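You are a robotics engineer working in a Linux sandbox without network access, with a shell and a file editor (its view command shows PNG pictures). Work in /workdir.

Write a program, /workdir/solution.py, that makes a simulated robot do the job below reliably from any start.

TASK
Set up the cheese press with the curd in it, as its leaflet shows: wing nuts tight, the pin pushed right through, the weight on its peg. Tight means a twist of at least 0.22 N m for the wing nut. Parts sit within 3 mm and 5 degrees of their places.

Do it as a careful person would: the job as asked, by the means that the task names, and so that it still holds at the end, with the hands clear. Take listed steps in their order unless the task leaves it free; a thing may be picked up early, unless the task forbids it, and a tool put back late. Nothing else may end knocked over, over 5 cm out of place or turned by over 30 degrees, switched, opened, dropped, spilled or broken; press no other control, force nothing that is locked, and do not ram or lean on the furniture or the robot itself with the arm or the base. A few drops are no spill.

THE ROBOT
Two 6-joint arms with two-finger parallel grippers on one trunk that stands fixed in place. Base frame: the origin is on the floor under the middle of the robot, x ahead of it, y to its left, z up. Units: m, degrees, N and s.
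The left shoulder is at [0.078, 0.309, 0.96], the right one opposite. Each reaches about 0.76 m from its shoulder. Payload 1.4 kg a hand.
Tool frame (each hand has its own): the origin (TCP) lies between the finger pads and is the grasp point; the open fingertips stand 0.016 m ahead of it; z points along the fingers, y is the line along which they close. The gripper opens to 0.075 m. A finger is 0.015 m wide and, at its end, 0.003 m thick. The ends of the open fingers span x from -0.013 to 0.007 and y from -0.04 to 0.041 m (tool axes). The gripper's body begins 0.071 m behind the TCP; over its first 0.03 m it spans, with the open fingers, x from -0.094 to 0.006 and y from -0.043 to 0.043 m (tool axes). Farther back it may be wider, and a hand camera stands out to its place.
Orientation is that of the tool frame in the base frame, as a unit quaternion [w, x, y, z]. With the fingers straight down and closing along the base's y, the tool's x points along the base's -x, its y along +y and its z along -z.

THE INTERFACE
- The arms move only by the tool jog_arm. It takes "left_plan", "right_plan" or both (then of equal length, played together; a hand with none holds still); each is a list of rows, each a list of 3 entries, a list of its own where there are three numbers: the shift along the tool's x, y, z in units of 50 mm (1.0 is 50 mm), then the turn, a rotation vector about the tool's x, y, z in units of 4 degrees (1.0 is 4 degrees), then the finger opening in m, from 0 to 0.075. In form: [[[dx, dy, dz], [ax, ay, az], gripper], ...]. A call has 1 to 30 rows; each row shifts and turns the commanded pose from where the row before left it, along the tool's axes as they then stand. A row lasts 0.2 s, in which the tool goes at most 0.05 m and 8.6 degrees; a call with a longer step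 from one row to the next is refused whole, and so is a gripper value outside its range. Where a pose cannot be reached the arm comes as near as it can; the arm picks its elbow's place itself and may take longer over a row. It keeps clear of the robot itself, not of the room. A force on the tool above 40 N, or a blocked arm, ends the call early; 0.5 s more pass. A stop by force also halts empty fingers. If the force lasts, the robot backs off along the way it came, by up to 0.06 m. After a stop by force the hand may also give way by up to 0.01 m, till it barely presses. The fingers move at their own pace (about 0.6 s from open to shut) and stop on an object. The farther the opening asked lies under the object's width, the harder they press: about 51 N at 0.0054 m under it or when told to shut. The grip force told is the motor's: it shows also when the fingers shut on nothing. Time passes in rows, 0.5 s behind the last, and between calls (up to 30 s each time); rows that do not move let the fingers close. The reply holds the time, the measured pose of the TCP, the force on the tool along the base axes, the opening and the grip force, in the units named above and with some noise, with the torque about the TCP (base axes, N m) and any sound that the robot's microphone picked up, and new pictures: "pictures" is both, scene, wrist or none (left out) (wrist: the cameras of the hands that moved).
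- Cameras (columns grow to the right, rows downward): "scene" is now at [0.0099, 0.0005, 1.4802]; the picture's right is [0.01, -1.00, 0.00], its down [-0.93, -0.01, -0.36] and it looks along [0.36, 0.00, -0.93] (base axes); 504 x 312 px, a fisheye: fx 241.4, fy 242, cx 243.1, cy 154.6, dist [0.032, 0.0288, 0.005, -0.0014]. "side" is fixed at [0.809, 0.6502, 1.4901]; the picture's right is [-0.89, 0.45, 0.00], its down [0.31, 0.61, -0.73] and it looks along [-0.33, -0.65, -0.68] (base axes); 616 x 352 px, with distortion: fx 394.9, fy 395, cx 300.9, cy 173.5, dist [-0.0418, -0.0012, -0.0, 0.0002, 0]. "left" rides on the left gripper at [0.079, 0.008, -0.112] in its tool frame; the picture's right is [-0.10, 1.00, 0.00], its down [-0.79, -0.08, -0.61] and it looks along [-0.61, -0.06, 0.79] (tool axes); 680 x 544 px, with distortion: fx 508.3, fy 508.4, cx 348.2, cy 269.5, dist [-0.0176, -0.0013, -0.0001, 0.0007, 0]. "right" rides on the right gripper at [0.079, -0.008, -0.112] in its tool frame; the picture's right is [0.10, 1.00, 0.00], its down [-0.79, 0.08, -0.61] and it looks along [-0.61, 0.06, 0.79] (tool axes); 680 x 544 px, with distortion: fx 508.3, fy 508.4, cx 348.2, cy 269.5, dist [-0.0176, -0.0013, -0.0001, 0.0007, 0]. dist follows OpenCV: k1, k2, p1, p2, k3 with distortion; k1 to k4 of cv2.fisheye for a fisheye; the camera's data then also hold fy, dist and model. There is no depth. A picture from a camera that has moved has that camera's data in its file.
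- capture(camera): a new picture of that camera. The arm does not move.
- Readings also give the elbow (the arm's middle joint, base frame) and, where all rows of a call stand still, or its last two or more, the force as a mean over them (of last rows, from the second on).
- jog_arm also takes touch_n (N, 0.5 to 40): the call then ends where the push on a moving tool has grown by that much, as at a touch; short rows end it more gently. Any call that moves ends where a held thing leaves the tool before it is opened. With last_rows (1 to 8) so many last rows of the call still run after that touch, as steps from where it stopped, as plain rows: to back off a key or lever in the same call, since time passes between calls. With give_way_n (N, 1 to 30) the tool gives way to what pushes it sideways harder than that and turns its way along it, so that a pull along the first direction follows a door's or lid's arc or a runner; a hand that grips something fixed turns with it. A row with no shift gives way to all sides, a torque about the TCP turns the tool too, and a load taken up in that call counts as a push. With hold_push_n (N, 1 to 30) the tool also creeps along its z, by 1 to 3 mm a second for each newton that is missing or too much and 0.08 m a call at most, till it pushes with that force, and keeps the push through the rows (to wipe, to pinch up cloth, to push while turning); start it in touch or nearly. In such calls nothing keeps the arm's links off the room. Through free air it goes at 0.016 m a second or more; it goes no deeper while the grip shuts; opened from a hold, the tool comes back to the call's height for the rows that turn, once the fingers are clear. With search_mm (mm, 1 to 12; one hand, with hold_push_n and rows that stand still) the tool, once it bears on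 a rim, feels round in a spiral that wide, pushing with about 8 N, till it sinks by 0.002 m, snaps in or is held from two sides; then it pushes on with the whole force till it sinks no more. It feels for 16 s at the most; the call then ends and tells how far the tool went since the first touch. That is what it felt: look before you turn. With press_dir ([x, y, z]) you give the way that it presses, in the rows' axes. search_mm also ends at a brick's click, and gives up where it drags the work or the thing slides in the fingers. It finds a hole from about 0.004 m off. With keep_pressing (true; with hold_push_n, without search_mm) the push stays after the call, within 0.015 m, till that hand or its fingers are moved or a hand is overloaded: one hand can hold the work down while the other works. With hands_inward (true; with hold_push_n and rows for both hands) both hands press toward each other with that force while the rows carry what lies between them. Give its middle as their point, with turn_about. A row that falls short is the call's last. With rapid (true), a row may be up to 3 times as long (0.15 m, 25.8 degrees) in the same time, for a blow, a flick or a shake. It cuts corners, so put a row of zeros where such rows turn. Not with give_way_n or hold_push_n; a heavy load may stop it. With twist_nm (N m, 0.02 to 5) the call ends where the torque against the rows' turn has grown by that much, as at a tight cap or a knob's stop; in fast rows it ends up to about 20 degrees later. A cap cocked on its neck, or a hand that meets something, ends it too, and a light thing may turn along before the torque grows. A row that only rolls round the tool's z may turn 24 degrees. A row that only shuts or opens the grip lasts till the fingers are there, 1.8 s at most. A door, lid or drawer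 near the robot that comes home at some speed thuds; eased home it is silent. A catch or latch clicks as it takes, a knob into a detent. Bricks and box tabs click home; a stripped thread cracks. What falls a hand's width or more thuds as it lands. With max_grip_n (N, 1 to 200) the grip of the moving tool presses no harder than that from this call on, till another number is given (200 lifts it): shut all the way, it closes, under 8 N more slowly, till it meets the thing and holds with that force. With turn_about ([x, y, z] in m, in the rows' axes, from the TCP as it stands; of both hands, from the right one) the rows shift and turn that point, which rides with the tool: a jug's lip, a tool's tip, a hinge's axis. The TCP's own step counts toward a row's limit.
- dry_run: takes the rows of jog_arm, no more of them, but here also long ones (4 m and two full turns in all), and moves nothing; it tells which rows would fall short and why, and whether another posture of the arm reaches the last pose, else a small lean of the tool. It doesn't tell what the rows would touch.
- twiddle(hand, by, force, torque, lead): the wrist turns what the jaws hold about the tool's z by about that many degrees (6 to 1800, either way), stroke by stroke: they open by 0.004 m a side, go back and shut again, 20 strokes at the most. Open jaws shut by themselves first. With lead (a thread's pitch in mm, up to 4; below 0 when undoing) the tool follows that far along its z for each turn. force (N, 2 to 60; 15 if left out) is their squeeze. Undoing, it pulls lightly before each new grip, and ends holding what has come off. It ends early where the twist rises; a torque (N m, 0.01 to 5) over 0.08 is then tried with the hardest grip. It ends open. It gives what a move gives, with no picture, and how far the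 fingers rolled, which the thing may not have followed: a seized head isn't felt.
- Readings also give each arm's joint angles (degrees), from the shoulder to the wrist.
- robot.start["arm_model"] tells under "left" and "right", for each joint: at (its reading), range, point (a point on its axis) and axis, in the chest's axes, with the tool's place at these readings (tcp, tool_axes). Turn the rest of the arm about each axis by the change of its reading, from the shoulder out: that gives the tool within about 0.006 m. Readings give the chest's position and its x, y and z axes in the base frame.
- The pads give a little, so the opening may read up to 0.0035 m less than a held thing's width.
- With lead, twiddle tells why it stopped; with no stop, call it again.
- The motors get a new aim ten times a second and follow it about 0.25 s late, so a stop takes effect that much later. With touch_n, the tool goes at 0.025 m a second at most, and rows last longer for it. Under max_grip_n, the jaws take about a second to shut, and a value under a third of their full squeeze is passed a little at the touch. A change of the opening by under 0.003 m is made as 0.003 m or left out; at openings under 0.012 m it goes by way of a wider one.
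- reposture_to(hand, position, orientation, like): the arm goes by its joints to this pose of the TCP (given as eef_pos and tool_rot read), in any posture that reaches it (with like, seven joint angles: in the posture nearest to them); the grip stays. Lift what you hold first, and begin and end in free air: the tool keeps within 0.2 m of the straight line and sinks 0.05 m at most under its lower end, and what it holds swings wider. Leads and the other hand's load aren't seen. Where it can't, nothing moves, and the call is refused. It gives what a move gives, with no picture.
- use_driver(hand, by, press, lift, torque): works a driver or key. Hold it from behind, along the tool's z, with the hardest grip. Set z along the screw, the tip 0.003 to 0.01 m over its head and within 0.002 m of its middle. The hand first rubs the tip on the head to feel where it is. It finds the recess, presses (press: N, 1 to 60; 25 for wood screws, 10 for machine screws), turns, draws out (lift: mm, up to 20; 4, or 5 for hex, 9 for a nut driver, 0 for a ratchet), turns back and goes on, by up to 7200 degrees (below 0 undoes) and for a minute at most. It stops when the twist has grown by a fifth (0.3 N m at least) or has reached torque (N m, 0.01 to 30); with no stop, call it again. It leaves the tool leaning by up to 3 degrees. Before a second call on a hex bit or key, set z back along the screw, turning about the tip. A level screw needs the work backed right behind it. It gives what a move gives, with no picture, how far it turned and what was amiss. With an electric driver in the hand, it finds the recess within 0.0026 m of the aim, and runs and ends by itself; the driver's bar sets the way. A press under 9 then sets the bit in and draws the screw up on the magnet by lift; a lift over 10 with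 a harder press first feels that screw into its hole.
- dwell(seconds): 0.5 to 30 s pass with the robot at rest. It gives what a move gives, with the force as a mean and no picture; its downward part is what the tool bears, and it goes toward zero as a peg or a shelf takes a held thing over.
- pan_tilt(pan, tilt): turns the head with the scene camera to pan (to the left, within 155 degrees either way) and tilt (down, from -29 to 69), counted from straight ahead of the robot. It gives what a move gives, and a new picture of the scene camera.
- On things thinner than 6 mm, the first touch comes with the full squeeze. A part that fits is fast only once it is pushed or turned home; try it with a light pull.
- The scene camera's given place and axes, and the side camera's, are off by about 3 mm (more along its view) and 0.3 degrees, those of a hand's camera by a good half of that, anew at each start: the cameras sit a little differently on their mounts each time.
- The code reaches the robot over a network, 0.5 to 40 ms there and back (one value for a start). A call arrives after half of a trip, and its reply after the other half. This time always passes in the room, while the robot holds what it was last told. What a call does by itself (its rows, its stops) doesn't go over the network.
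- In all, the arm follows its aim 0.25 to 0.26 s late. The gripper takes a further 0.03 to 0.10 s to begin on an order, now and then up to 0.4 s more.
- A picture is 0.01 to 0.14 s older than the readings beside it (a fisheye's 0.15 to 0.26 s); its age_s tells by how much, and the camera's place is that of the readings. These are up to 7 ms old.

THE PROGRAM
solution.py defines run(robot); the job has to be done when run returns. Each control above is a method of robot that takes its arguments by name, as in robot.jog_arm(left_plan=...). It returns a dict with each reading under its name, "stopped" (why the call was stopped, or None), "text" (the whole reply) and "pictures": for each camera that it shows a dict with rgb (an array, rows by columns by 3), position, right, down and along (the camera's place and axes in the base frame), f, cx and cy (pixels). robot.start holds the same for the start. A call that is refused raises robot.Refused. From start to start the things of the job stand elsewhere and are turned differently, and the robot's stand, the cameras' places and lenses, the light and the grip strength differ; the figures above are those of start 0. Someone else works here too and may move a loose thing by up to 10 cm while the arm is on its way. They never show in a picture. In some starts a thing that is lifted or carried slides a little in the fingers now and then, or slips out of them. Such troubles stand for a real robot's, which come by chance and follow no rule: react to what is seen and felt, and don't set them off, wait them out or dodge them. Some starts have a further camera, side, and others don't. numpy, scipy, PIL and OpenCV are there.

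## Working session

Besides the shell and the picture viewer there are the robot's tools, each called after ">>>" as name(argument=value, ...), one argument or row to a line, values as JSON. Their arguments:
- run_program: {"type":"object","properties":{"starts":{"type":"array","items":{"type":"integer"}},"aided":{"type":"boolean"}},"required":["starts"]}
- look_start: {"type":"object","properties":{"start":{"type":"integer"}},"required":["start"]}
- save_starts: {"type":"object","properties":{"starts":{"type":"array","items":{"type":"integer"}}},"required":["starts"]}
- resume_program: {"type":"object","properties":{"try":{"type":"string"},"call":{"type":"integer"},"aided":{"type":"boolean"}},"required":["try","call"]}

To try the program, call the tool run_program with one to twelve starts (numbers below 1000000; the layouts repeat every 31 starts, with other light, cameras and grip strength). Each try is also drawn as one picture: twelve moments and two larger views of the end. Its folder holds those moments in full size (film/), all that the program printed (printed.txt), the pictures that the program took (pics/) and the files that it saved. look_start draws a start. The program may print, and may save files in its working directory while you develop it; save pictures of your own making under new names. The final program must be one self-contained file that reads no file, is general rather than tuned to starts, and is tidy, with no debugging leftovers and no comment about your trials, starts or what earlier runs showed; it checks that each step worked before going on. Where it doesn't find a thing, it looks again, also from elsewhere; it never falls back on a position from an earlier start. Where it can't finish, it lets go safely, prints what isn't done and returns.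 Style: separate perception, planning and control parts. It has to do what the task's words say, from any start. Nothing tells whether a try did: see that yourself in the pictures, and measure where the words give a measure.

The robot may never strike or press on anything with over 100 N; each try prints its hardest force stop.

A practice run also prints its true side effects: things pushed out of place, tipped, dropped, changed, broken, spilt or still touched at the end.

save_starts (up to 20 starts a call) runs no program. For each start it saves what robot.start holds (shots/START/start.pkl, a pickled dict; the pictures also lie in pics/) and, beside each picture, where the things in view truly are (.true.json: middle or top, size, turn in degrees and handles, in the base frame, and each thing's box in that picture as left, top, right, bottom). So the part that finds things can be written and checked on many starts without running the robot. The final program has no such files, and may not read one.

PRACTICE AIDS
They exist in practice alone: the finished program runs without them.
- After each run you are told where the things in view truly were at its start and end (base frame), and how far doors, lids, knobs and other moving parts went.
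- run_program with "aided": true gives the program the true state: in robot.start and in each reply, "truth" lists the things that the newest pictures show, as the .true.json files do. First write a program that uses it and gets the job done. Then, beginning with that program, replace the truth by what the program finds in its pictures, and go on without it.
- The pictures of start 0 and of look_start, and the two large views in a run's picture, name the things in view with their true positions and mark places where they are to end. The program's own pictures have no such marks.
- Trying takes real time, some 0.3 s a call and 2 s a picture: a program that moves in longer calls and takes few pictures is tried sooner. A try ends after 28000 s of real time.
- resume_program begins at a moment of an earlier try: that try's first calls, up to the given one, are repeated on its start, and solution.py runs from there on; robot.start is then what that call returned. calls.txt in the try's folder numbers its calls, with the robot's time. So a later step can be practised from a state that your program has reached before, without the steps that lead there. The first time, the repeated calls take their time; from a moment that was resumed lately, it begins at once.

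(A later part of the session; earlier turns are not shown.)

```bash
cd /workdir && cat dev/ed.py | head -30 && python - <<'E'
import sys; sys.path.insert(0,'dev')
from ed import *
sub('80', '''        rig.grip(arm, 0, 20)
        if arm.gap < take.pinch.width - 0.006:''', '''        rig.grip(arm, 0, 200 if by_tips(take) and thread_left(nut) < LAST_TURN else 20)
        if arm.gap < take.pinch.width - 0.006:''')
sub('80', '''        self.scene.follow([rig.look(arm.hand)], [nut.parent, nut])
        self.let_go(arm)
        return tight''', '''        self.let_go(arm)
        self.track(arm, nut)
        return tight''')
sub('52', '''            worst = worst + 30 * (thread_left(nut) < LAST_TURN) * (take.pinch.width > 0.03)''', '''            worst = worst + 300 * (by_tips(take) and thread_left(nut) < LAST_TURN)''')
sub('52', '''class Turning:
''', '''def by_tips(take):
    """Whether a nut is taken by the tips of its wings."""
    return take.pinch.width > 0.03


class Turning:
''')
sub('70', '''        ends = arm.reaching(np.array([stroke.before(tool, short + stroke.length), stroke.before(tool, short)]))
        self.send({arm: arm.stroke_rows(*ends)})''', '''        run_up = np.array([stroke.before(tool, short + distance) for distance in np.linspace(0, stroke.length, 6)])
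        last = arm.reaching(run_up[0])
        self.send({arm: arm.stroke_rows(arm.as_far_as(run_up, -2 * DEG)[-1], last)})''')
sub('52', '''(lever[0], 0, lever[1]), 22, 6, foci''', '''(lever[0], 0, lever[1]), 22, 4, 1, foci''')
sub('52', '''        return max(least, min(self.seat.depth - lift, 0.007)) if self.seat.push else least''', '''        snug = self.seat.push and self.seat.kind != "lever"
        return max(least, min(self.seat.depth - lift, 0.007)) if snug else least''')
E
cat src/10_parts.py; cat tmp/t6.py; ls runs/055_start88 | head -30
```

```text
def sub(path, old, new, count=1):
    path = '/workdir/' + (path if '/' in path else 'src/' + path)
    import glob
    path, = glob.glob(path + '*') if not path.endswith('.py') else [path]
    s = open(path).read()
    assert old in s, (path, old)
    open(path, 'w').write(s.replace(old, new, count))
def cut(path, first, last, new):
    """replace from the start of `first` up to (not including) `last`"""
    import glob
    path = '/workdir/' + (path if '/' in path else 'src/' + path)
    path, = glob.glob(path + '*') if not path.endswith('.py') else [path]
    s = open(path).read(); i = s.index(first); j = s.index(last, i) if last else len(s)
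    open(path, 'w').write(s[:i] + new + s[j:])

# ---- The parts. Sizes in millimetres; z is up as a part sits in the press. ----

TABLE_TOP = 0.74
DECK = 28
PRESS_AXIS = -36
ROD_SPAN = 88
RODS = (PRESS_AXIS - ROD_SPAN, PRESS_AXIS + ROD_SPAN)
ROD_TOP = 155
FEET = grid(both(130), both(48), [0])
STUDS = grid(both(38.9), both(38.9)) + (PRESS_AXIS, 0)
PIVOT = (-35, 50.4)
LEVER_HOLE = (-103, 11)
LEVER_PEG = 97
BRIDGE_TOP = DECK + 92 + 16
THREAD = 7
PITCH = 1.25


def wing(side):
    outline = ((7, 2.8), (10.4, 2.8), (18.2, 13.3), (16.7, 17.8), (11.4, 17.1), (7, 10))
    return Hull([(side * x, y, z) for x, z in outline for y in both(1.7)], "brass", soft=1)


SHAPES = {
    "board": Shape([box(both(160), both(130), (0, 10), "green", soft=2)], step=10),
    "holder": Shape([box(both(14), both(14), (0, 16), "pale")], [Tube(15, 0, 16)], step=3),
    "base": Shape([box(both(150), both(65), (4, DECK), "pale", soft=2)]
                  + [Tube(8, DECK, ROD_TOP, at=(x, 0, 0), soft=1) for x in RODS]
                  + [Ball(8.2, (x, y, DECK + 2.8)) for x, y in STUDS] + [Tube(8, 0, 4, at=foot) for foot in FEET], step=5,
                  marks=[((x, y, DECK + 4), "red") for x, y in STUDS] + [((x, 0, ROD_TOP - 5), "grey") for x in RODS]),
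    "dish": Shape([Tube(100, 0, 18, "grey", bore=95), Tube(95, 0, 4, "grey"), Tube(73, 4, 8, "grey", bore=69)],
                  step=6),
    "mould": Shape([Tube(67, 0, 52, "grey", bore=59.8), Tube(60, 0, 3, "grey")], step=5),
    "curd": Shape([Tube(54, 0, 40, "grey", soft=3)]),
    "follower": Shape([Tube(58, 0, 12, "red", soft=0.8), Tube(28, 12, 26, "red", soft=0.8)]),
    "pillar": Shape([Tube(25.7, 0, 92, "red", bore=9.2)], step=3),
    "bridge": Shape([box(both(104), both(19), (0, 16), "pale")]
                    + [box((PIVOT[0] - 11, PIVOT[0] + 11), (7.6 * s, 15.5 * s), (16, 61), "pale") for s in (1, -1)],
                    [Tube(d, 0, 16, at=(x, 0, 0)) for x, d in ((-ROD_SPAN, 9), (0, 14.8), (ROD_SPAN, 9))]
                    + [Tube(6.4, *ends, at=(PIVOT[0], 0, PIVOT[1]), axis=Y) for ends in ((-15.5, -7.6), (7.6, 15.5))]),
    "nut": Shape([Tube(16.9, 0, 11, "brass", bore=8.4), wing(1), wing(-1)], step=2),
    "plunger": Shape([Tube(13.8, 0, 45, "grey"), Tube(22, 45, 54.8, "grey"), Tube(16, 54.8, 58, "grey")], step=2.5,
                     shiny=True),
    "lever": Shape([box(both(115), both(7), (0, 22), "red"), Tube(8, 22, 38, at=(LEVER_PEG, 0, 0))],
                   [Tube(6.4, -7, 7, at=(LEVER_HOLE[0], 0, LEVER_HOLE[1]), axis=Y)],
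                   marks=[((LEVER_PEG, 0, 37), "grey")]),
    "pin": Shape([Hull([(9.3 * np.cos(a), 9.3 * np.sin(a), z) for a in np.arange(6) * 60 * DEG for z in (0, 18)],
                       "brass", 0.6), Tube(6, -37, 0, "brass", soft=1)], step=2.5),
    "weight": Shape([Tube(44, 0, 28, "dark", bore=9.2, soft=0.8)], step=3),
}

LEAFLET = Hull([(x, y, z) for x, z in ((-3, 0), (80, 280), (220, 0)) for y in both(230)])

COUNTS = {"base": 1, "dish": 1, "mould": 1, "curd": 1, "lever": 1, "bridge": 1, "follower": 1, "pillar": 2,
          "weight": 1, "pin": 1, "nut": 2, "holder": 1, "plunger": 1}
FLAT = ("board", "base", "holder")
ROUND = ("dish", "mould", "curd", "follower", "pillar", "plunger", "weight")
EITHER_END = ("curd", "pillar", "weight")

# The ways in which a part can lie, the usual one first: its own direction that then points down.
RESTS = {"dish": [-Z, Z], "mould": [-Z, X, Z], "curd": [-Z, X], "follower": [-Z, Z, X + Z], "pillar": [-Z, X],
         "bridge": [-Z, Y, -Y], "nut": [-Z, Y, Y - Z, Z], "plunger": [-Z, X - 0.08 * Z, Z], "lever": [-Z, Y, -Y],
         "pin": [Y, Z], "weight": [-Z, X], "board": [-Z], "base": [-Z], "holder": [-Z]}


def squashed_curd(width):
    """The curd's shape between fingers that close along its y."""
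    rim = Tube(54, 0, 40).spokes(27, 6) * [27.5, np.clip(width / 2 / MM, 20, 27), 0]
    return Shape([Hull(np.vstack([rim + Z * 2, rim + Z * 40]), "grey", 3)])


def symmetries(kind):
    """The turns that leave a part looking the same."""
    count = 24 if kind in ROUND else {"pin": 6, "holder": 4, "nut": 2, "board": 2}.get(kind, 1)
    turns = turn(Z * np.linspace(0, 2 * np.pi, count, endpoint=False)[:, None])
    return np.vstack([turns, turns @ turn(X * np.pi, SHAPES[kind].middle)]) if kind in EITHER_END else turns


def resting(kind, down):
    """The part's pose with that direction down, its middle over the origin and its foot at height nought."""
    shape = SHAPES[kind]
    pose = turn(align(down, -Z) if down[2] < 1 or down[0] else X * np.pi) @ shift(-shape.middle)
    return shift(-Z * carry(pose, shape.corners)[:, 2].min()) @ pose


# ---- The hand, in its tool frame, and the robot's trunk. ----

WIDE_OPEN = 0.075
FINGERTIP = 0.016


def finger(side):
    """A finger whose pad lies in the plane y = 0."""
    cuts = ((16, -3, 0, 2.5), (-14, -31, 0.5, 6.5), (-58, -80, 2.5, 24.6))
    rings = [grid((back, 7.5), (side * inner, side * outer), [z]) for z, back, inner, outer in cuts]
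    return Shape([Hull(np.vstack(pair)) for pair in zip(rings, rings[1:])], step=5)


FINGERS = {side: finger(side) for side in (1, -1)}
PALM = Shape([box((-95, 7), both(43), (-86, -58)), Tube(58, -185, -86, at=(-44, 0, 0)),
              box((-15, 70), both(12), (-116, -104)), box((61, 97), both(26), (-128, -91))], step=8)
TRUNK = [box((-80, 165), both(420), (790, 872)), box((-110, 130), both(130), (0, 790)), Tube(90, 872, 1500, at=(-40, 0, 0))]
HAND_BALLS = MM * np.array([(0, 0, 0, 22), (-20, 0, -35, 42), *grid((-72, -18), both(20), [-72], [36]),
                            (-44, 0, -115, 38), (-44, 0, -160, 38), (30, 0, -110, 22), (79, 0, -110, 36)])


def hand_bodies(tool, gap):
    return [(PALM, tool)] + [(FINGERS[side], tool @ shift(Y * side * gap / 2)) for side in FINGERS]


def tool_axes(yaw, pitch, lean=0):
    """Fingers down, then leaned to the left, swung ahead by pitch and turned about the vertical."""
    yaw, pitch, lean = (np.asarray(angle, float)[..., None] for angle in (yaw, pitch, lean))
    return rotation(yaw * Z) @ rotation(-pitch * Y) @ rotation(lean * X) @ np.diag([-1.0, 1, -1])

import sys; sys.path[:0] = ['/workdir/dev', '/workdir/tmp']
from pair import *
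import sv
for arg in sys.argv[1:]:
    s, kind = arg.split(':'); s = int(s)
    job, _, _ = undump(f'/workdir/tmp/j/base_start{s}/fail.pkl'); sc = job.scene; sc.failed_takes = []; post = job.hands.parked(); seat = next(x for x in job.seats if not x.thing)
    goal = goal_of(seat, sc.all(seat.host)[0].pose())
    print(s, [(x['centre'], x['yaw'], x['tilt']) for x in sv.truth(s) if sv.KIND[x['name']] == kind])
    for t in sc.all(kind):
        P = t.pose(); print(s, kind, t.middle() / MM, 'radial', norm(t.middle()[:2] - [(.06, .3), (.06, -.3)]).min() // MM, 'up in part', P[2, :3].round(2).tolist(), 'x', P[:3, 0].round(2).tolist(), 'near', [(o.kind, int(d / MM)) for o in sc.things if o is not t and (d := o.shape.distance(carry(inverse(o.pose()) @ P, t.shape.points)).min()) < 0.06])
        M = Mover(sc, post, t); st = M.staging(); out = []
        for i, p in enumerate(PINCHES[kind]):
            rows = p.clear_of(SHAPES[kind])
            for h in HANDS:
                c = pick_costs(Space(sc, h, post, [t], sc.things), P @ M.turns, p.takes[rows], p.opening).min(axis=1, initial=np.inf)
                if c.min(initial=np.inf) < np.inf: out.append(f'{i}{h[0]} {c.min():.0f}/{(c + M.placing(h, p, st, rows)).min():.0f}')
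        print('    ', *out, sep=' | ')
calls.txt
ck_128.8_3reach.pkl
ck_203.0_4dish.pkl
ck_2071.8_11nut.pkl
ck_2546.2_12nut.pkl
ck_2638.0_13plunger.pkl
ck_270.0_5mould.pkl
ck_2763.1_14lever.pkl
ck_3329.3_15pin.pkl
ck_342.2_6curd.pkl
ck_3423.2_16weight.pkl
ck_3426.2_17clear.pkl
ck_404.1_7follower.pkl
ck_493.6_8pillar.pkl
ck_600.9_9pillar.pkl
ck_706.2_10bridge.pkl
ck_95.5_1parts.pkl
ck_96.5_2base.pkl
film
film.png
log.txt
pics
printed.txt
solution.py
v001.pkl
v002.pkl
v003.pkl
v004.pkl
v005.pkl
v006.pkl
```

```bash
cd /workdir && export OMP_NUM_THREADS=1 OPENBLAS_NUM_THREADS=1; ./build.sh dev/harness.py dev/x_run.py; cat tmp/pair.py | head -20; cat lg; W=200 ./lg 055_start88 706 1200 | head -70; python tmp/t6.py 26:nut
```

```text
import sys; sys.path[:0]=['/workdir/dev']
from hlib import *
import hlib
def assembled(s,upto=11):
    job,_,_=undump(f'/workdir/tmp/j/base_start{s}/ck.pkl'); sc=job.scene; job.seats=seats()
    for seat in job.seats[:upto]:
        t=next((t for t in sc.all(seat.kind) if t.parent is None),None)
        if t is None: t=Thing(seat.kind,np.eye(4),FREE); sc.things.append(t)
        t.assume(seat.pose,FREE,sc.all(seat.host)[0]); seat.thing=t
    return job
ALL=[0,1,2,3,5,6,7,8,9,11,12,14,15,16,18,19,20,21,26,27,28,29,30]
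if __name__=='__main__':
  LP=[Pinch((x,0,13),Y,14,8) for x in (50,80,105)]+[Pinch((LEVER_PEG,0,31),rotation(Z*a*DEG)@X,8,6) for a in (0,30,60,120,150)]+[Pinch((x,0,11),Z,22,6) for x in (60,80)]
  for s in ALL:
    job=assembled(s); sc=job.scene; post=job.rig.postures(); seat=job.seats[11]; br=sc.all('bridge')[0]; lv=sc.all('lever')[0]; out=[]
    for A in HANDS:
        B=other_than(A); goal=goal_of(seat,br.pose()); pinch=PINCHES['pin'][0]
        sp=Space(sc,A,post,sc.all('pin'),sc.press()); c=goal.table(sp,pinch.holds[:24],pinch.width); r,k=np.nonzero(c<14)
        if not len(r): continue
        tools=goal.poses[k]@pinch.holds[r]; qa=[sp.chain.solve(shift(goal.stroke*f)@tools) for f in (0,0.7)]; ca=c[r,k]
#!/bin/bash
# lg RUN FROM TO [grep -vE pattern]
f=$(ls -d /workdir/runs/$1*| tail -1); f=$( [ -f $f/log.txt ] && echo $f/log.txt || echo $f/printed.txt )
awk -v a=$2 -v b=$3 '$1>=a && $1<=b' $f | grep -vE "${4:-stroke|stops so far}" | tr -s ' ' | sed -E 's/\[ /[/g; s/ \]/]/g' | cut -c1-${W:-150}
706 == CK 10bridge call 440 cpu 169
718 inspect nut True at [425.7 -369.3 748.7] yaw 9.4 tilt 90.0
718 plan nut right pinch 4 cost 38.1 tilt 14 -> stage
752 v103 catch nut 0.67 moved [-0.4 -0.6 0.1]
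755 v104 catch nut 0.67 moved [-0.8 -0.4 0.5]
757 v105 catch nut 0.67 moved [0.6 0.5 -0.5]
757 reach True miss [0.3 1.1 0.4]
760 grip right gap 11.8 force 21.5
762 v106 catch nut 0.58 moved [1.3 -1.5 -2.3]
766 v107 nut fit 0.57 moved [-0.7 1.4 1.]
780 inspect nut True at [460.2 -448. 758.6] yaw 16.6 tilt 89.4
780 plan nut right pinch 4 cost 39.5 tilt 1 -> stage
813 v108 catch nut 0.68 moved [-0. -0.2 0.3]
816 v109 catch nut 0.68 moved [-0.4 0.4 -0.5]
819 v110 catch nut 0.68 moved [-0.1 0. -0.1]
822 v111 catch nut 0.60 moved [-0.6 -0.2 0.3]
822 reach True miss [-0.2 0.3 -0.]
824 grip right gap 11.0 force 23.2
826 v112 catch nut 0.57 moved [0.1 -1.7 -1.9]
833 v113 nut fit 0.59 moved [-0.8 -0.3 0.3]
852 inspect nut True at [328.3 -357.9 748.7] yaw -93.4 tilt 89.3
852 plan nut right pinch 4 cost 35.0 tilt 14 -> stage
884 v114 catch nut 0.64 moved [0.9 -0.1 -0.9]
887 v115 catch nut 0.66 moved [1.1 -0.1 -0.1]
890 v116 catch nut 0.73 moved [-0.4 1.6 1.5]
890 reach True miss [-1.3 0.7 1.4]
892 grip right gap 12.2 force 22.2
894 v117 catch nut 0.61 moved [-0.4 -2.4 -2.3]
901 anchor right moved [-0.3 0.4 0.] lag [-0.4 -0.7 1.3] [-0.5 -0.6 1.2]
903 v118 nut fit 0.66 moved [0.7 -2.6 -1.7]
920 inspect nut True at [389.6 76.6 758.3] yaw -40.1 tilt 89.2
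920 plan nut left pinch 4 cost 38.4 tilt 7 -> stage
953 v119 catch nut 0.67 moved [0.1 0. -0.4]
956 v120 catch nut 0.66 moved [0.6 -0.2 -0.4]
959 v121 catch nut 0.60 moved [-0.5 -0.1 0.4]
959 reach True miss [1.1 0.1 1.2]
965 grip left gap 12.9 force 22.0
968 v122 catch nut 0.61 moved [-0.3 -0.5 -0.3]
972 v123 nut fit 0.61 moved [-0.3 0.9 0.4]
986 inspect nut True at [448.7 180.9 758.7] yaw 4.0 tilt 89.7
986 plan nut left pinch 4 cost 35.3 tilt 2 -> stage
1019 anchor left moved [-0.1 0.1 -0.] lag [-0.2 0.3 -1.5] [-0.1 0.2 -1.4]
1019 v124 catch nut 0.67 moved [0.2 -0.2 -0.2]
1022 v125 catch nut 0.63 moved [0.2 -0. -0.4]
1025 v126 catch nut 0.63 moved [-0.1 0.1 0.3]
1025 reach True miss [-0.5 0. 1.2]
1031 grip left gap 12.5 force 22.1
1033 v127 catch nut 0.64 moved [1.5 -0.4 -1.]
1037 v128 nut fit 0.60 moved [0.7 0.2 0.2]
1051 anchor left moved [0.2 -0.4 0.2] lag [0.3 -0.6 -1.4] [0.3 -0.6 -1.3]
1051 inspect nut True at [487.5 146.6 758.4] yaw -31.8 tilt 88.9
1051 plan nut left pinch 4 cost 35.3 tilt 22 -> stage
1084 v129 catch nut 0.72 moved [0.7 -0.7 0.1]
1087 v130 catch nut 0.69 moved [0.1 -0. -0.]
1089 v131 catch nut 0.66 moved [0.1 -0.1 -0.]
1092 v132 catch nut 0.66 moved [0.8 -0.7 -0.7]
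1092 reach True miss [1. 0.5 -0.8]
1095 grip left gap 11.8 force 22.8
1097 v133 catch nut 0.68 moved [0.4 -0.1 -0.7]
1103 v134 nut fit 0.59 moved [-1.3 -0.7 1.1]
1110 !! While tightening the nut: the nut cannot be brought to its place <install>fetch>.
1120 inspect base True at [389.6 -165.8 817.5] yaw -82.5 tilt 0.0
1132 inspect nut True at [426.1 132.2 758.8] yaw 76.0 tilt 90.0
1132 plan nut left pinch 4 cost 35.1 tilt 22 -> stage
1165 v135 catch nut 0.73 moved [0.4 0.3 0.5]
1168 v136 catch nut 0.73 moved [-0.7 -0.6 0.1]
1170 v137 catch nut 0.68 moved [0.2 -1.3 0.]
1170 reach True miss [-2.5 0.4 0.4]
1173 grip left gap 14.1 force 22.6
1175 v138 catch nut 0.70 moved [0.9 0.1 -3.4]
26 [([0.423, -0.371, 0.748], -171.0, 90), ([0.41, -0.471, 0.759], 87.0, 0)]
26 nut [ 408.92 -470.34  758.89] radial 388.0 up in part [0.0, 0.0, 1.0] x [-0.05, -1.0, 0.0] near [('board', 0), ('pin', 41)]
     | 0r 2/4 | 1r 2/5 | 2r 2/5 | 3r 0/4 | 5r 0/3 | 6r 0/6 | 7r 0/5
26 nut [312.    98.5  758.39] radial 322.0 up in part [0.0, -1.0, 0.0] x [-0.57, 0.82, 0.0] near [('board', 0)]
     | 3l 1/7 | 3r 3/9 | 4l 4/10 | 4r 2/8
```

```bash
cd /workdir && export OMP_NUM_THREADS=1 OPENBLAS_NUM_THREADS=1; python - <<'E'
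import sys; sys.path.insert(0,'dev')
from ed import *
sub('52', '''STAGE_RESTS = {"pillar": [-Z, X], "plunger": [X - 0.08 * Z], "nut": [-Z, Y]}
''', '''STAGE_RESTS = {"pillar": [-Z, X], "plunger": [X - 0.08 * Z]}
EARLY_STAGE_RESTS = {"lever": [-Z, Y, -Y], "nut": [-Z, Y]}
NUT_ON_RIM = turn(X * 30 * DEG, -Y * 8.45 * MM)
''')
sub('52', '''    + [Pinch((0, 0, 13), X, 37, 5, 4, exact=False), Pinch((0, 0, 5.5), Z, 11, 5, 3, 6, exact=False),
''', '''    + [Pinch((0, 0, 13), X, 37, bite, 9 - bite, exact=False) for bite in (5, 3.5)]
    + [Pinch((0, 0, 5.5), Z, 11, 5, 3, 6, exact=False),
''')
cut('52', '    def staging(self, onward=None):', '    def as_held', '''    def staging(self, onward=None):
        """The goal of putting the part down: anywhere, or where it can be taken on to a further goal.

        A nut may also be let go on the rim of its hub, from where it drops upright.
        """
        if onward and not onward.exact:
            poses, costs = self.stages(60, EARLY_STAGE_RESTS.get(self.kind))
        else:
            poses, costs = self.stages(400 if onward and self.kind not in ROUND else 60)
        costs += [take.cost + 3 for take in self.takes(poses, onward)] if onward else 0
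        best, turns = np.argsort(costs)[:45 if self.kind in ROUND else 150], self.turns[::2 if self.kind in ROUND else 1]
        poses, costs = (poses[best, None] @ turns).reshape(-1, 4, 4), np.repeat(costs[best], len(turns))
        leaning = (poses[:, 2, 2] > 0.9) & (self.kind == "nut")
        return Goal(np.vstack([poses, poses[leaning] @ NUT_ON_RIM]), Z * 0.03, np.r_[costs, costs[leaning] + 3])

''')
E
./build.sh dev/harness.py dev/x_run.py; time SHOW='!!,plan,NO VIEW' python dev/dry.py -v /workdir/runs/055_start88/ck_706.2_10bridge.pkl 2>&1 | cut -c1-150 | head -40; cat dev/dry.py | head -120
```

```text
END 17 of 17 mishaps 0
--- 88: t 2450 cpu 126 done 13
"""dry run without perception: dry.py [-v] START|ckpath ...  (runs /workdir/solution.py's run on the kinematic fake)"""
import sys, os, runpy, pickle, traceback; sys.path[:0] = ['/workdir/dev', '/workdir/tmp']
import numpy as np, fake
def dry(arg, verbose):
    G = {'__name__': 'sol'}; exec(compile(open(os.environ.get('SOL', '/workdir/solution.py')).read(), 'solution.py', 'exec'), G); S = G['_S']
    s = int(arg.split('_start')[1].split('/')[0]) if '/' in arg else int(arg)
    robot = fake.Fake(s % 31); DEG = G['DEG']
    class V:
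        def __init__(v, cam, post): v.camera, v.postures = cam, post
        def pose(v): return v.camera.pose(v.postures)
    G['Rig'].look = lambda r, h: V(r.arms[h].limb.camera, r.postures())
    G['Scene'].follow = lambda *a, **k: None; G['matches_of'] = lambda *a: []; G['Scene'].review = lambda *a: None; G['Scene'].catch = G['Scene'].fit = lambda *a: 1; G['Scene'].locate = lambda *a: True; S['last'] = ''
    G['Rig'].scrub = lambda *a: None; G['BURDEN'].update(dict.fromkeys(G['BURDEN'], 0)); ex = G['Arm'].exerting; G['Arm'].exerting = lambda a, q, f, *r: np.linalg.solve(a.chain.screws(q), np.r_[f * 0.001, 0, 0, 0]) * (np.linalg.norm(f) < 4)
    G['checkpoint'] = lambda label, **k: G['say']('== CK', label) if verbose else None
    if not verbose:
        G['say'] = lambda *a: print(*[str(x)[:170] for x in a]) if any(w in str(a) for w in os.environ.get('SHOW', '!!,NO VIEW,stage,level').split(',')) else None
    lifts = [24, 12, 0]; disc = G['Scene'].discover; G['Scene'].tint = lambda *a: 1
    G['Scene'].discover = lambda sc, t, g, v: disc(sc, t, g[[int(lifts.pop(0) / 1.5) * 4]], v) if t.kind == 'pin' and lifts else t.kind in ('nut', 'pin', 'weight') and disc(sc, t, G['shift']([0, 0.004 * (t.kind == 'weight' and swings.pop()), 0]) @ g, v); swings = [0] * 9 + [1]
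    reach = G['Hands'].reach_for
    def reach_for(h, arm, t, take): robot.width = take.pinch.width - 0.001; return reach(h, arm, t, take)
    G['Hands'].reach_for = reach_for
    def begin(_):
        S['robot'] = robot
        if '/' in arg:
            job, label, extra = G['undump'](arg); fresh = G['seats']()
            for a, b in zip(fresh, job.seats): a.thing, a.tried = b.thing, getattr(b, 'tried', False)
            job.seats = fresh; job.scene.__dict__.setdefault("failed_takes", [])
            for h, a in job.rig.arms.items():
                if not hasattr(a, 'friction'): a.friction, a.play = G['Friction'](), np.zeros(6)
                robot.T[h], robot.q[h] = a.command_pose.copy(), a.posture.read.copy()
            robot.r.update(job.rig.reading)
        else:
            import sv
            _, sc, _ = sv.found(s); job, label, extra = G['Job'](robot), 'survey', {}; job.done = 1
            job.scene.table.__dict__.update(near=sc.table.near, left=sc.table.left, right=sc.table.right, leaflets=sc.table.leaflets)
            S['job'] = job; job.scene.unseen_height = 0.16; job.hands.park(); job.scene.unseen_height = 0
            job.scene.things = [G['Thing'](t.kind, t.pose(), G['FREE']) for t in sc.things]
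        S['job'] = job
        return job, label, extra
    rec = G['Job'].recover
    def recover(job):
        os.makedirs(f'/workdir/tmp/j/base_start{s}', exist_ok=True)
        if job.mishaps == 1: G['dump']((job, 'fail', {}), f'/workdir/tmp/j/base_start{s}/fail.pkl')
        rec(job)
    G['Job'].recover = recover
    G['begin'] = begin; t0 = os.times()[0]
    try: G['run'](robot)
    except Exception: print(traceback.format_exc()[-600:]); sys.exit()
    print(f'--- {s}: t {robot.r["t"]:.0f} cpu {os.times()[0]-t0:.0f} done {sum(bool(x.thing) for x in S["job"].seats)}', flush=True)
if __name__ == '__main__':
    os.chdir('/workdir/tmp')
    for a in sys.argv[1:]:
        if a != '-v': dry(a, '-v' in sys.argv)
real	2m8.824s
user	2m6.707s
sys	0m0.699s
```

```bash
cd /workdir && cat ck dev/x_run.py; grep -n "def begin" -A28 dev/harness.py | head -60; grep plan tmp/log.txt | tail -12
```

```text
#!/usr/bin/env python3
import sys, glob, os
for d in sorted(glob.glob(f'/workdir/runs/{sys.argv[1]}*')):
    calls = [l.split() for l in open(d + '/calls.txt')]
    out = []
    for p in sorted(glob.glob(d + '/ck_*.pkl'), key=lambda p: float(os.path.basename(p).split('_')[1])):
        _, t, label = os.path.basename(p)[:-4].split('_')
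        out.append(f"{label}:{min((abs(float(c[1]) - float(t)), int(c[0])) for c in calls if c[3] == 'dwell')[1]}")
    print(os.path.basename(d), *out)
UNTIL = 99
def run(robot):
    job, label, extra = begin(robot); steps = job.steps()[:UNTIL]; Job.TRIES = 3
    while job.done < len(steps) and job.attempt(*steps[job.done]):
        job.done += 1; checkpoint(f'{job.done}{steps[job.done - 1][0].split()[-1]}')
    say('END', job.done, 'of', len(steps), 'mishaps', job.mishaps)
51:def begin(robot):
52-    robot = _S['robot'] = Tap(robot); t = robot.start['t']
53-    if t < 0.01:
54-        _S['job'] = Job(robot); return _S['job'], None, {}
55-    start = os.getcwd().split('_start')[-1].split('_')[0]
56-    found = sorted((abs(float(os.path.basename(p).split('_')[1]) - t) > 0.2, -os.path.getmtime(p), p) for p in glob.glob(f'/workdir/runs/*_start{start}*/ck_*.pkl'))
57-    for bad, _, path in found:
58-        job, label, extra = undump(path)
59-        off = max(norm(np.array(job.rig.reading[h + '_eef_pos']) - robot.start[h + '_eef_pos']) for h in HANDS)
60-        if off < 0.002 or bad: break
61-    print('resume', path, t, 'off %.1f mm' % (off / MM)); assert not bad
62-    fresh = seats()
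63-    for a, b in zip(fresh, job.seats): a.thing, a.tried = b.thing, getattr(b, 'tried', False)
64-    for a in job.rig.arms.values():
65-        if not hasattr(a, 'friction'): a.friction, a.play = Friction(), np.zeros(6)
66-    for x in job.scene.things: x.shape = x.shape if x.parent in HANDS and x.kind == 'curd' else SHAPES[x.kind]
67-    job.scene.__dict__.setdefault("failed_takes", []); job.seats = fresh; _S['job'] = job
68-    job.rig.calls = min((abs(float(c[1]) - t), int(c[0])) for c in map(str.split, open(os.path.dirname(path) + '/calls.txt')) if c[3] == 'dwell')[1]
69-    return job, label, extra
70-_follow = Scene.follow
71-def _logged(self, views, free, seen=None, reaches=(8, 4, 3)):
72-    if 'job' not in _S: return _follow(self, views, free, seen, reaches)
73-    before = [t.middle(views[-1].postures) for t in free]
74-    _follow(self, views, free, seen, reaches)
75-    if free and _S.get('log', True) and not (seen and len(free) > 1 and reaches != (3, 3)):
76-        _S['n'] += 1; t = free[-1]; dump((self, views, free, seen, reaches), f'v{_S["n"]:03d}.pkl')
77-        _S['last'] = f'v{_S["n"]} {t.kind} fit ' + '/'.join('%.2f' % self.fit(t, [v]) for v in views)
78-        if not seen or len(free) == 1: say(' ', _S['last'], 'moved', (t.middle(views[-1].postures) - before[-1]) / MM)
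79-Scene.follow = _logged
717 plan nut right pinch 5 cost 33.7 tilt 15 -> stage
750 plan nut right pinch 4 cost 20.2 tilt 15 -> stage
781 plan nut right pinch 3 cost 10.9 tilt 15 -> stage
808 plan nut right pinch 0 cost 3.2 tilt 0
1513 plan nut right pinch 0 cost 2.9 tilt 0
1954 plan plunger right pinch 0 cost 2.2 tilt 45
2013 plan lever right pinch 17 cost 11.9 tilt 37 -> stage
2043 plan lever right pinch 1 cost 1.4 tilt 0
2092 plan pin right pinch 6 cost 17.2 tilt 15 -> stage
2128 plan pin left pinch 2 cost 7.5 tilt 15
2369 plan weight right pinch 0 cost 0.2 tilt 15
```

```bash
cd /workdir && ./ck 055_start88; cat tmp/two.sh; cp solution.py tmp/sol_dry.py; (export OMP_NUM_THREADS=1 OPENBLAS_NUM_THREADS=1; SOL=/workdir/tmp/sol_dry.py SHOW='!!,NO VIEW,plan,drag' nohup python dev/dry.py 30 5 9 13 17 18 19 22 27 29 > tmp/dry56.txt 2>&1 &)
```

```text
055_start88 1parts:40 2base:41 3reach:58 4dish:112 5mould:157 6curd:204 7follower:248 8pillar:304 9pillar:369 10bridge:440 11nut:968 12nut:1194 13plunger:1247 14lever:1322 15pin:1541 16weight:1598 17clear:1600
#!/bin/bash
# two.sh SCRIPT [PATTERN]: run over all cached layouts on 2 CPUs
export OMP_NUM_THREADS=1 OPENBLAS_NUM_THREADS=1; cd /workdir
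f() { for s in "$@"; do echo "${P//@/$s}"; done; }; P=${2:-@}
L=(${LAY:-$(ls tmp/j | grep survey | sed 's/.*start//' | sort -n)}); n=$(( (${#L[@]} + 1) / 2 ))
python $1 $(f ${L[@]:0:$n}) > tmp/o1.txt 2>&1 & python $1 $(f ${L[@]:$n}) > tmp/o2.txt 2>&1; wait; cat tmp/o1.txt tmp/o2.txt
```

```bash
cd /workdir && cat > dev/x_nut.py <<'E'
def run(robot):
    job, label, extra = begin(robot); Job.TRIES = 2
    job.attempt('nut', functools.partial(job.install, job.seats[7]))
    say('END', job.mishaps)
E
./build.sh dev/harness.py dev/x_nut.py
```

```text
(no output)
```

>>> resume_program(
  try="055_start88",
  call=440,
)

```text
start 88: the program ran to its end; ended at 1016 s after 82 calls; force stops 0; side effects: none; picture: runs/056_start88/film.png
truly, at the start (base frame, m): cheese press base middle [0.432, -0.168, 0.817], turned -100.0 degrees; whey dish middle [0.602, 0.262, 0.759], turned -99.0 degrees; cheese mould middle [0.558, 0.112, 0.776], turned 84.0 degrees; cheese curd middle [0.489, 0.245, 0.77], turned 2.0 degrees; round follower middle [0.412, 0.058, 0.763], turned 151.0 degrees; press pillar middle [0.438, 0.131, 0.796], turned -101.0 degrees; press pillar middle [0.308, 0.217, 0.796], turned 172.0 degrees; press bridge middle [0.5, -0.509, 0.78], turned -77.0 degrees; press plunger middle [0.387, 0.245, 0.779], turned -84.0 degrees; press lever middle [0.61, -0.365, 0.767], turned 84.0 degrees; pivot pin middle [0.396, -0.556, 0.758], turned 11.0 degrees; iron weight middle [0.37, -0.638, 0.764], turned -177.0 degrees; wing nut middle [0.423, -0.371, 0.748], turned -171.0 degrees; wing nut middle [0.41, -0.471, 0.759], turned 87.0 degrees; curd board middle [0.444, 0.165, 0.753], turned -99.0 degrees; lever board middle [0.465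, -0.516, 0.745], turned -77.0 degrees
truly, at the end (base frame, m): cheese press base middle [0.388, -0.167, 0.817], turned -83.0 degrees; whey dish middle [0.382, -0.133, 0.777], turned -156.0 degrees; cheese mould middle [0.382, -0.133, 0.798], turned 92.0 degrees; cheese curd middle [0.38, -0.133, 0.795], turned 41.0 degrees; round follower middle [0.381, -0.134, 0.828], turned 174.0 degrees; press pillar middle [0.372, -0.045, 0.814], turned -158.0 degrees; press pillar middle [0.395, -0.219, 0.814], turned 111.0 degrees; press bridge middle [0.383, -0.132, 0.89], turned -83.0 degrees; press plunger middle [0.387, 0.245, 0.779], turned -84.0 degrees; press lever middle [0.61, -0.365, 0.767], turned 84.0 degrees; pivot pin middle [0.396, -0.556, 0.758], turned 11.0 degrees; iron weight middle [0.37, -0.638, 0.764], turned -177.0 degrees; wing nut middle [0.525, 0.174, 0.759], turned 165.0 degrees; wing nut middle [0.41, -0.471, 0.759], turned 87.0 degrees; lever board middle [0.465, -0.516, 0.745], turned -77.0 degrees; curd board middle [0.444, 0.165, 0.753], turned -99.0 degrees
resume /workdir/runs/055_start88/ck_706.2_10bridge.pkl 706.2 off 0.3 mm
END 2
```

```bash
cd /workdir; W=200 ./lg 056_start88 706 1200 | head -70; cat tmp/dry56.txt | grep -E '^---|!!'
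```

```text
718 inspect nut True at [425.7 -369.3 748.7] yaw 9.3 tilt 90.0
718 plan nut right pinch 5 cost 28.1 tilt 14 -> stage
752 v1 catch nut 0.68 moved [-0.6 -0.7 0.1]
754 v2 catch nut 0.70 moved [-0.8 -0.1 0.6]
757 v3 catch nut 0.66 moved [1.4 1.3 -0.5]
757 reach True miss [1.3 0.8 1.]
759 grip right gap 12.2 force 21.8
762 v4 catch nut 0.64 moved [2. -2.2 -4.4]
767 v5 nut fit 0.66 moved [1.7 0.2 0.8]
783 v6 catch nut 0.70 moved [-0.5 1.8 0.3]
783 inspect nut True at [452.5 -504.1 758.] yaw -38.5 tilt 90.7
783 plan nut right pinch 5 cost 35.0 tilt 15 -> stage
816 v7 catch nut 0.76 moved [0.5 -0.1 0.6]
819 v8 catch nut 0.76 moved [-0.5 0.3 0.4]
821 v9 catch nut 0.69 moved [-0.5 0.6 -0.3]
821 reach True miss [-0.9 -0.2 0.1]
824 grip right gap 11.0 force 27.5
826 v10 catch nut 0.67 moved [2.4 -3.1 -1.9]
833 v11 nut fit 0.63 moved [0.2 -1.8 -0.1]
853 inspect nut True at [373.9 82.6 758.3] yaw -53.0 tilt 89.8
853 plan nut left pinch 5 cost 28.5 tilt 15 -> stage
887 v12 catch nut 0.74 moved [0.1 -0.2 -0.]
890 v13 catch nut 0.70 moved [0.1 -0.1 -0.5]
893 v14 catch nut 0.71 moved [-0.2 -0.2 0.5]
893 reach True miss [1.3 0.4 1.4]
899 grip left gap 12.9 force 23.9
902 v15 catch nut 0.65 moved [-1. -0.8 -1.7]
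906 v16 nut fit 0.65 moved [-0.3 0.8 0.7]
919 inspect nut True at [526.4 176.1 758.9] yaw -15.0 tilt 89.7
919 !! While nut: no hand can take the nut <fetch>plan>.
960 inspect base True at [389.5 -165.6 817.5] yaw -82.5 tilt 0.0
971 inspect nut True at [526.6 176.3 758.2] yaw -14.4 tilt 89.0
971 !! While nut: no hand can take the nut <fetch>plan>.
1012 inspect base True at [389.4 -165.7 817.5] yaw -82.5 tilt 0.0
1016 END 2
--- 30: t 2806 cpu 59 done 13
--- 5: t 1836 cpu 56 done 13
--- 9: t 2353 cpu 64 done 13
```

```bash
cd /workdir && export OMP_NUM_THREADS=1 OPENBLAS_NUM_THREADS=1; sed -n 1,110p src/50_space.py; ls runs/056_start88/*.pkl | tail -3
```

```text
# ======================================================================================
# Planning
# ======================================================================================

GRAZE = -0.005


class Space:
    """The room as one arm has to keep clear of it.

    The table and the things that are seen from close by may be come nearer to: gaps to them count
    threefold. What topples easily gets more room. The other arm may be given further postures that it is going to take.
    """

    FAR = 0.04
    TRAVEL = np.array([0.5, 0.5, 0.4, 0.25, 0.2, 0.13])

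    def __init__(self, scene, hand, postures, without=(), close=(), later=()):
        self.scene, self.limb, self.nearer = scene, postures[hand].limb, 3 if close else 1
        self.chain, self.postures = self.limb.chain, postures
        other = postures[other_than(hand)]
        self.other = other.limb.chain, np.array([other.joints(), *later])
        self.bodies = [(t.shape, t.pose(postures), 0.7 if t.topples() else self.nearer if t in close or t.kind in FLAT else 1)
                       for t in scene.things if t.parent != hand and t not in without]

    def distance(self, points):
        """How far the points are from everything, up to FAR."""
        flat = points.reshape(-1, 3)
        gaps = np.minimum(self.scene.room_distance(flat, self.nearer), self.FAR)
        low, high = flat.min(axis=0) - self.FAR, flat.max(axis=0) + self.FAR
        for shape, pose, factor in self.bodies:
            corners, far = carry(pose, shape.corners), self.FAR / factor
            first, last = corners.min(axis=0), corners.max(axis=0)
            if np.all(first < high) and np.all(last > low):
                near = np.flatnonzero(np.all((flat > first - far) & (flat < last + far), axis=1))
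                gaps[near] = np.minimum(gaps[near], factor * shape.distance(carry(inverse(pose), flat[near])))
        return gaps.reshape(points.shape[:-1])

    def arm_room(self, joints):
        """Room round the forearm and wrist; the other arm is given a wide berth."""
        centres, radii = self.chain.balls(joints)
        apart = self.chain.apart(joints, *self.other).min(axis=1) - 0.03
        gaps, low = self.scene.room_distance(centres), centres[..., 2] < TABLE_TOP + 0.32
        for shape, pose, _ in self.bodies:
            near = low & (norm(centres - carry(pose, shape.middle)) < shape.reach + 0.1)
            if near.any():
                gaps[near] = np.minimum(gaps[near], shape.distance(carry(inverse(pose), centres[near])) - 0.012)
        return np.minimum(apart, np.min(gaps - radii, axis=-1))

    def rod_room(self, tools):
        """Room between the palm and the rods, which are thin enough to pass between its probes."""
        rods = grid(RODS, [0], np.linspace(DECK, ROD_TOP - 4, 12)) * MM
        return np.min([factor * (PALM.distance(carry(inverse(tools) @ pose, rods)).min(axis=-1) - 0.004)
                       for shape, pose, factor in self.bodies if shape is SHAPES["base"]] + [np.ones(len(tools))], 0)

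    def room(self, joints, probes, shares=1):
        """The least gap at each posture; probes are points in the tool frame, and these shares of their gaps count."""
        gaps = [np.zeros(0)]
        for batch in np.array_split(joints, 1 + len(joints) * len(probes) // 60000) if len(joints) else ():
            tools = self.chain.tool(batch)
            gaps.append(np.min([np.min(self.distance(carry(tools, probes)) * shares, axis=-1), self.rod_room(tools),
                                self.arm_room(batch)], axis=0))
        return np.concatenate(gaps)

    def retreats(self, joints):
        """Postures with the hand drawn back, higher up and nearer to the shoulder."""
        tool = self.chain.tool(joints)
        inward = unit((self.chain.foot - tool[:3, 3]) * [1, 1, 0])
        tools = [shift(Z * up + inward * back) @ turn(np.cross(Z, inward) * swing * DEG, tool[:3, 3]) @ tool
                 for up, back, swing in ((0.05, 0, 0), (0.1, 0.03, 0), (0.1, 0, 20), (0.17, 0.06, 15), (0.24, 0.08, 30))]
        tools += [shift(Z * up) @ tool @ shift(-Z * back) for up, back in ((0, 0.05), (0, 0.09), (0.05, 0.08))]
        found = np.vstack([self.chain.solve(np.array(tools)), np.r_[joints[0], np.array([15, 75, 55, 90]) * DEG, joints[5]]])
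        return found[self.chain.spare(found) > 2 * DEG]

    def detours(self, joints, probes):
        """Free postures scattered round one."""
        found = joints + self.scene.rng.normal(0, np.linspace(0.02, 0.14, 150)[:, None], (150, 6)) / self.TRAVEL
        found = found[self.chain.spare(found) > 2 * DEG]
        return at_most(found[self.room(found, probes) > 0.015], 14)[0]

    def route(self, first, last, probes, margins=(0.018, 0.007), detours=()):
        """Postures to pass on the shortest free way between two, or None."""
        stops = np.array([first, last, *self.retreats(first), *self.retreats(last), *detours])
        ends, spare = self.chain.tool(stops[:2])[:, :3, 3], self.room(stops[:2], probes) - 2 * MM
        travel = np.abs(stops[:, None] - stops) @ self.TRAVEL

        @functools.cache
        def free(leg, margin):
            path = np.linspace(*stops[list(leg)], int(travel[leg] / 0.015) + 2)
            away = norm(self.chain.tool(path)[:, None, :3, 3] - ends)
            return np.all(self.room(path, probes) > np.minimum(margin, np.min(spare + 11 * margin * away, axis=1)))

        for margin in margins:
            lengths = travel + 0.03
            while (before := dijkstra(lengths, indices=0, return_predecessors=True)[1])[1] >= 0:
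                way = [1]
                while way[0]:
                    way.insert(0, before[way[0]])
                blocked = next((leg for leg in zip(way, way[1:]) if not free(leg, margin)), None)
                if not blocked:
                    return list(stops[way[1:]])
                lengths[blocked] = np.inf
        return None


def hand_probes(gap, load=None):
    """Points on the hand, and on the thing that it holds, in the tool frame."""
    (palm, _), *fingers = hand_bodies(np.eye(4), gap)
    points = [thinned(palm.sparse, 0.022), palm.solids[0].corners, palm.solids[-1].corners]
runs/056_start88/v014.pkl
runs/056_start88/v015.pkl
runs/056_start88/v016.pkl
```

```bash
cd /workdir && export OMP_NUM_THREADS=1 OPENBLAS_NUM_THREADS=1; cat > tmp/n1.py <<'E'
import sys; sys.path[:0] = ['/workdir/dev', '/workdir/tmp']
from hlib import *
job, _, _ = undump('/workdir/runs/055_start88/ck_706.2_10bridge.pkl'); sc = job.scene; sc.failed_takes = []; post = job.hands.parked(); seat = seats()[7]
goal = goal_of(seat, sc.all(seat.host)[0].pose())
t = min(sc.all('nut'), key=lambda t: t.pose()[2, 2]); P0 = t.pose()
for at, yaw in (((.4257, -.3693, .7487), 0), ((.4525, -.5041, .7585), -48), ((.3739, .0826, .7585), -62), ((.5264, .1761, .7585), -24)):
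    t.assume(P0, FREE); m = t.middle(); t.assume(shift(np.array(at) - m) @ turn(Z * yaw * DEG, m) @ P0, FREE); P = t.pose()
    M = Mover(sc, post, t); st = M.staging(goal); print(at, 'nut z', P[:3, 2].round(2).tolist(), 'stage costs', st.costs.min().round(1), st.costs.max().round(1), len(st.costs))
    for i in (3, 4):
        p = PINCHES['nut'][i]; rows = p.clear_of(SHAPES['nut'])
        for h in HANDS:
            c = pick_costs(Space(sc, h, post, [t], sc.things), P @ M.turns, p.takes[rows], p.opening)
            pl = M.placing(h, p, st, rows); out = []
            for r, k in np.argwhere(c < np.inf):
                T = P @ M.turns[k] @ p.takes[rows[r]]
                if T[:3, 2] @ P[:3, 2] < 0.1: out.append(f'{k}:{np.arcsin(T[2,0]) / DEG:.0f} {c[r, k]:.0f}+{pl[r]:.0f}')
            print('  ', i, h, *out, sep=' | ')
E
python tmp/n1.py
```

```text
(0.4257, -0.3693, 0.7487) nut z [-0.15, 0.99, -0.03] stage costs 6.2 10.5 600
   | 3 | left
   | 3 | right
   | 4 | left
   | 4 | right
(0.4525, -0.5041, 0.7585) nut z [0.63, 0.77, -0.03] stage costs 6.2 10.5 600
   | 3 | left
   | 3 | right
   | 4 | left
   | 4 | right
(0.3739, 0.0826, 0.7585) nut z [0.8, 0.6, -0.03] stage costs 6.2 10.4 600
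   | 3 | left
   | 3 | right
   | 4 | left
   | 4 | right
(0.5264, 0.1761, 0.7585) nut z [0.27, 0.96, -0.03] stage costs 6.2 10.4 600
   | 3 | left
   | 3 | right
   | 4 | left
   | 4 | right
```

```bash
cd /workdir && export OMP_NUM_THREADS=1 OPENBLAS_NUM_THREADS=1; cat > tmp/n2.py <<'E'
import sys; sys.path[:0] = ['/workdir/dev', '/workdir/tmp']
from hlib import *
for i,p in enumerate(PINCHES['nut']):
    rows = p.clear_of(SHAPES['nut']); print(i, p.closing, p.width, len(p.takes), len(rows))
job, _, _ = undump('/workdir/runs/055_start88/ck_706.2_10bridge.pkl'); sc = job.scene; sc.failed_takes = []; post = job.hands.parked(); seat = seats()[7]
t = min(sc.all('nut'), key=lambda t: t.pose()[2, 2]); P0 = t.pose(); print(P0, t.middle())
m = t.middle(); t.assume(shift(np.array((.3739, .0826, .7585)) - m) @ turn(Z * -62 * DEG, m) @ P0, FREE); P = t.pose(); print(P, t.middle())
p = PINCHES['nut'][3]; rows = p.clear_of(SHAPES['nut'])
sp = Space(sc, 'left', post, [t], sc.things)
for r in rows:
    T = P @ p.takes[r]
    if T[2, 2] < -0.6:
        q = sp.chain.solve(T); print(r, T[:3, 2].round(2).tolist(), (q / DEG).round(), sp.chain.spare(q) / DEG, sp.room(q[None], hand_probes(p.opening)) / MM if np.isfinite(q).all() else '', sp.distance(carry(T, hand_probes(p.opening))).min() / MM)
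E
python tmp/n2.py
```

```text
0 [0. 1. 0.] 0.017 48 48
1 [0.4 0.9 0. ] 0.017 48 48
2 [-0.4  0.9  0. ] 0.017 48 48
3 [1. 0. 0.] 0.037 48 48
4 [1. 0. 0.] 0.037 48 48
5 [0. 0. 1.] 0.011 48 12
6 [0. 1. 0.] 0.017 48 48
7 [0. 1. 0.] 0.017 48 48
8 [0. 1. 0.] 0.0034 48 29
[[ 1.   0.3 -0.1  0.4]
 [ 0.2  0.   1.  -0.4]
 [ 0.3 -1.  -0.   0.7]
 [ 0.   0.   0.   1. ]] [ 0.4 -0.4  0.7]
[[ 0.6  0.1  0.8  0.4]
 [-0.8 -0.2  0.6  0.1]
 [ 0.3 -1.  -0.   0.8]
 [ 0.   0.   0.   1. ]] [0.4 0.1 0.8]
9 [-0.48, -0.58, -0.66] [14. 71. 68. 69. 47. 34.] 19.452411674338485 [-43.3] -43.37149177692401
10 [-0.29, -0.5, -0.82] [16. 56. 88. 47. 56. 46.] 40.89077120784675 [-14.1] -14.10775049812338
11 [-0.08, -0.37, -0.92] [ 20.  44. 103.  31.  67.  55.] 56.883558829726915 [-13.6] -13.61139102517492
12 [0.13, -0.23, -0.97] [ 25.  36. 114.  19.  81.  63.] 54.75107687397211 [-12.7] -12.703116442554926
13 [0.33, -0.07, -0.94] [ 32.  30. 122.  10.  96.  70.] 47.91423470496465 [-14.5] -14.520110735545932
14 [0.51, 0.1, -0.85] [ 40.  29. 126.   5. 113.  77.] 41.36638289748402 [-14.9] -14.956986303989671
15 [0.66, 0.26, -0.71] [ 48.  32. 127.   3. 130.  84.] 34.24702273418368 [-13.5] -13.60541992076436
33 [-0.48, -0.58, -0.66] [  19.   52.   91.   60.   44. -139.] -21.338827926544575 [-13.6] -13.544758143042012
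34 [-0.29, -0.5, -0.82] [  24.   40.  106.   39.   55. -124.] -6.1555043319439395 [-14.] -13.984244599979823
35 [-0.08, -0.37, -0.92] [  31.   33.  117.   24.   68. -113.] 5.436403154169608 [-14.2] -14.228810576842973
36 [0.13, -0.23, -0.97] [  39.   30.  123.   14.   84. -103.] 14.522230469252156 [-13.1] -13.1587074690753
37 [0.33, -0.07, -0.94] [ 47.  32. 126.   7. 100. -96.] 22.11255439612962 [-13.3] -13.286669583388951
38 [0.51, 0.1, -0.85] [ 54.  37. 124.   5. 117. -89.] 29.058505984048534 [-14.1] -14.087891546208793
39 [0.66, 0.26, -0.71] [ 59.  46. 119.   7. 133. -82.] 36.29162155150027 [-19.8] -19.75733389220402
```

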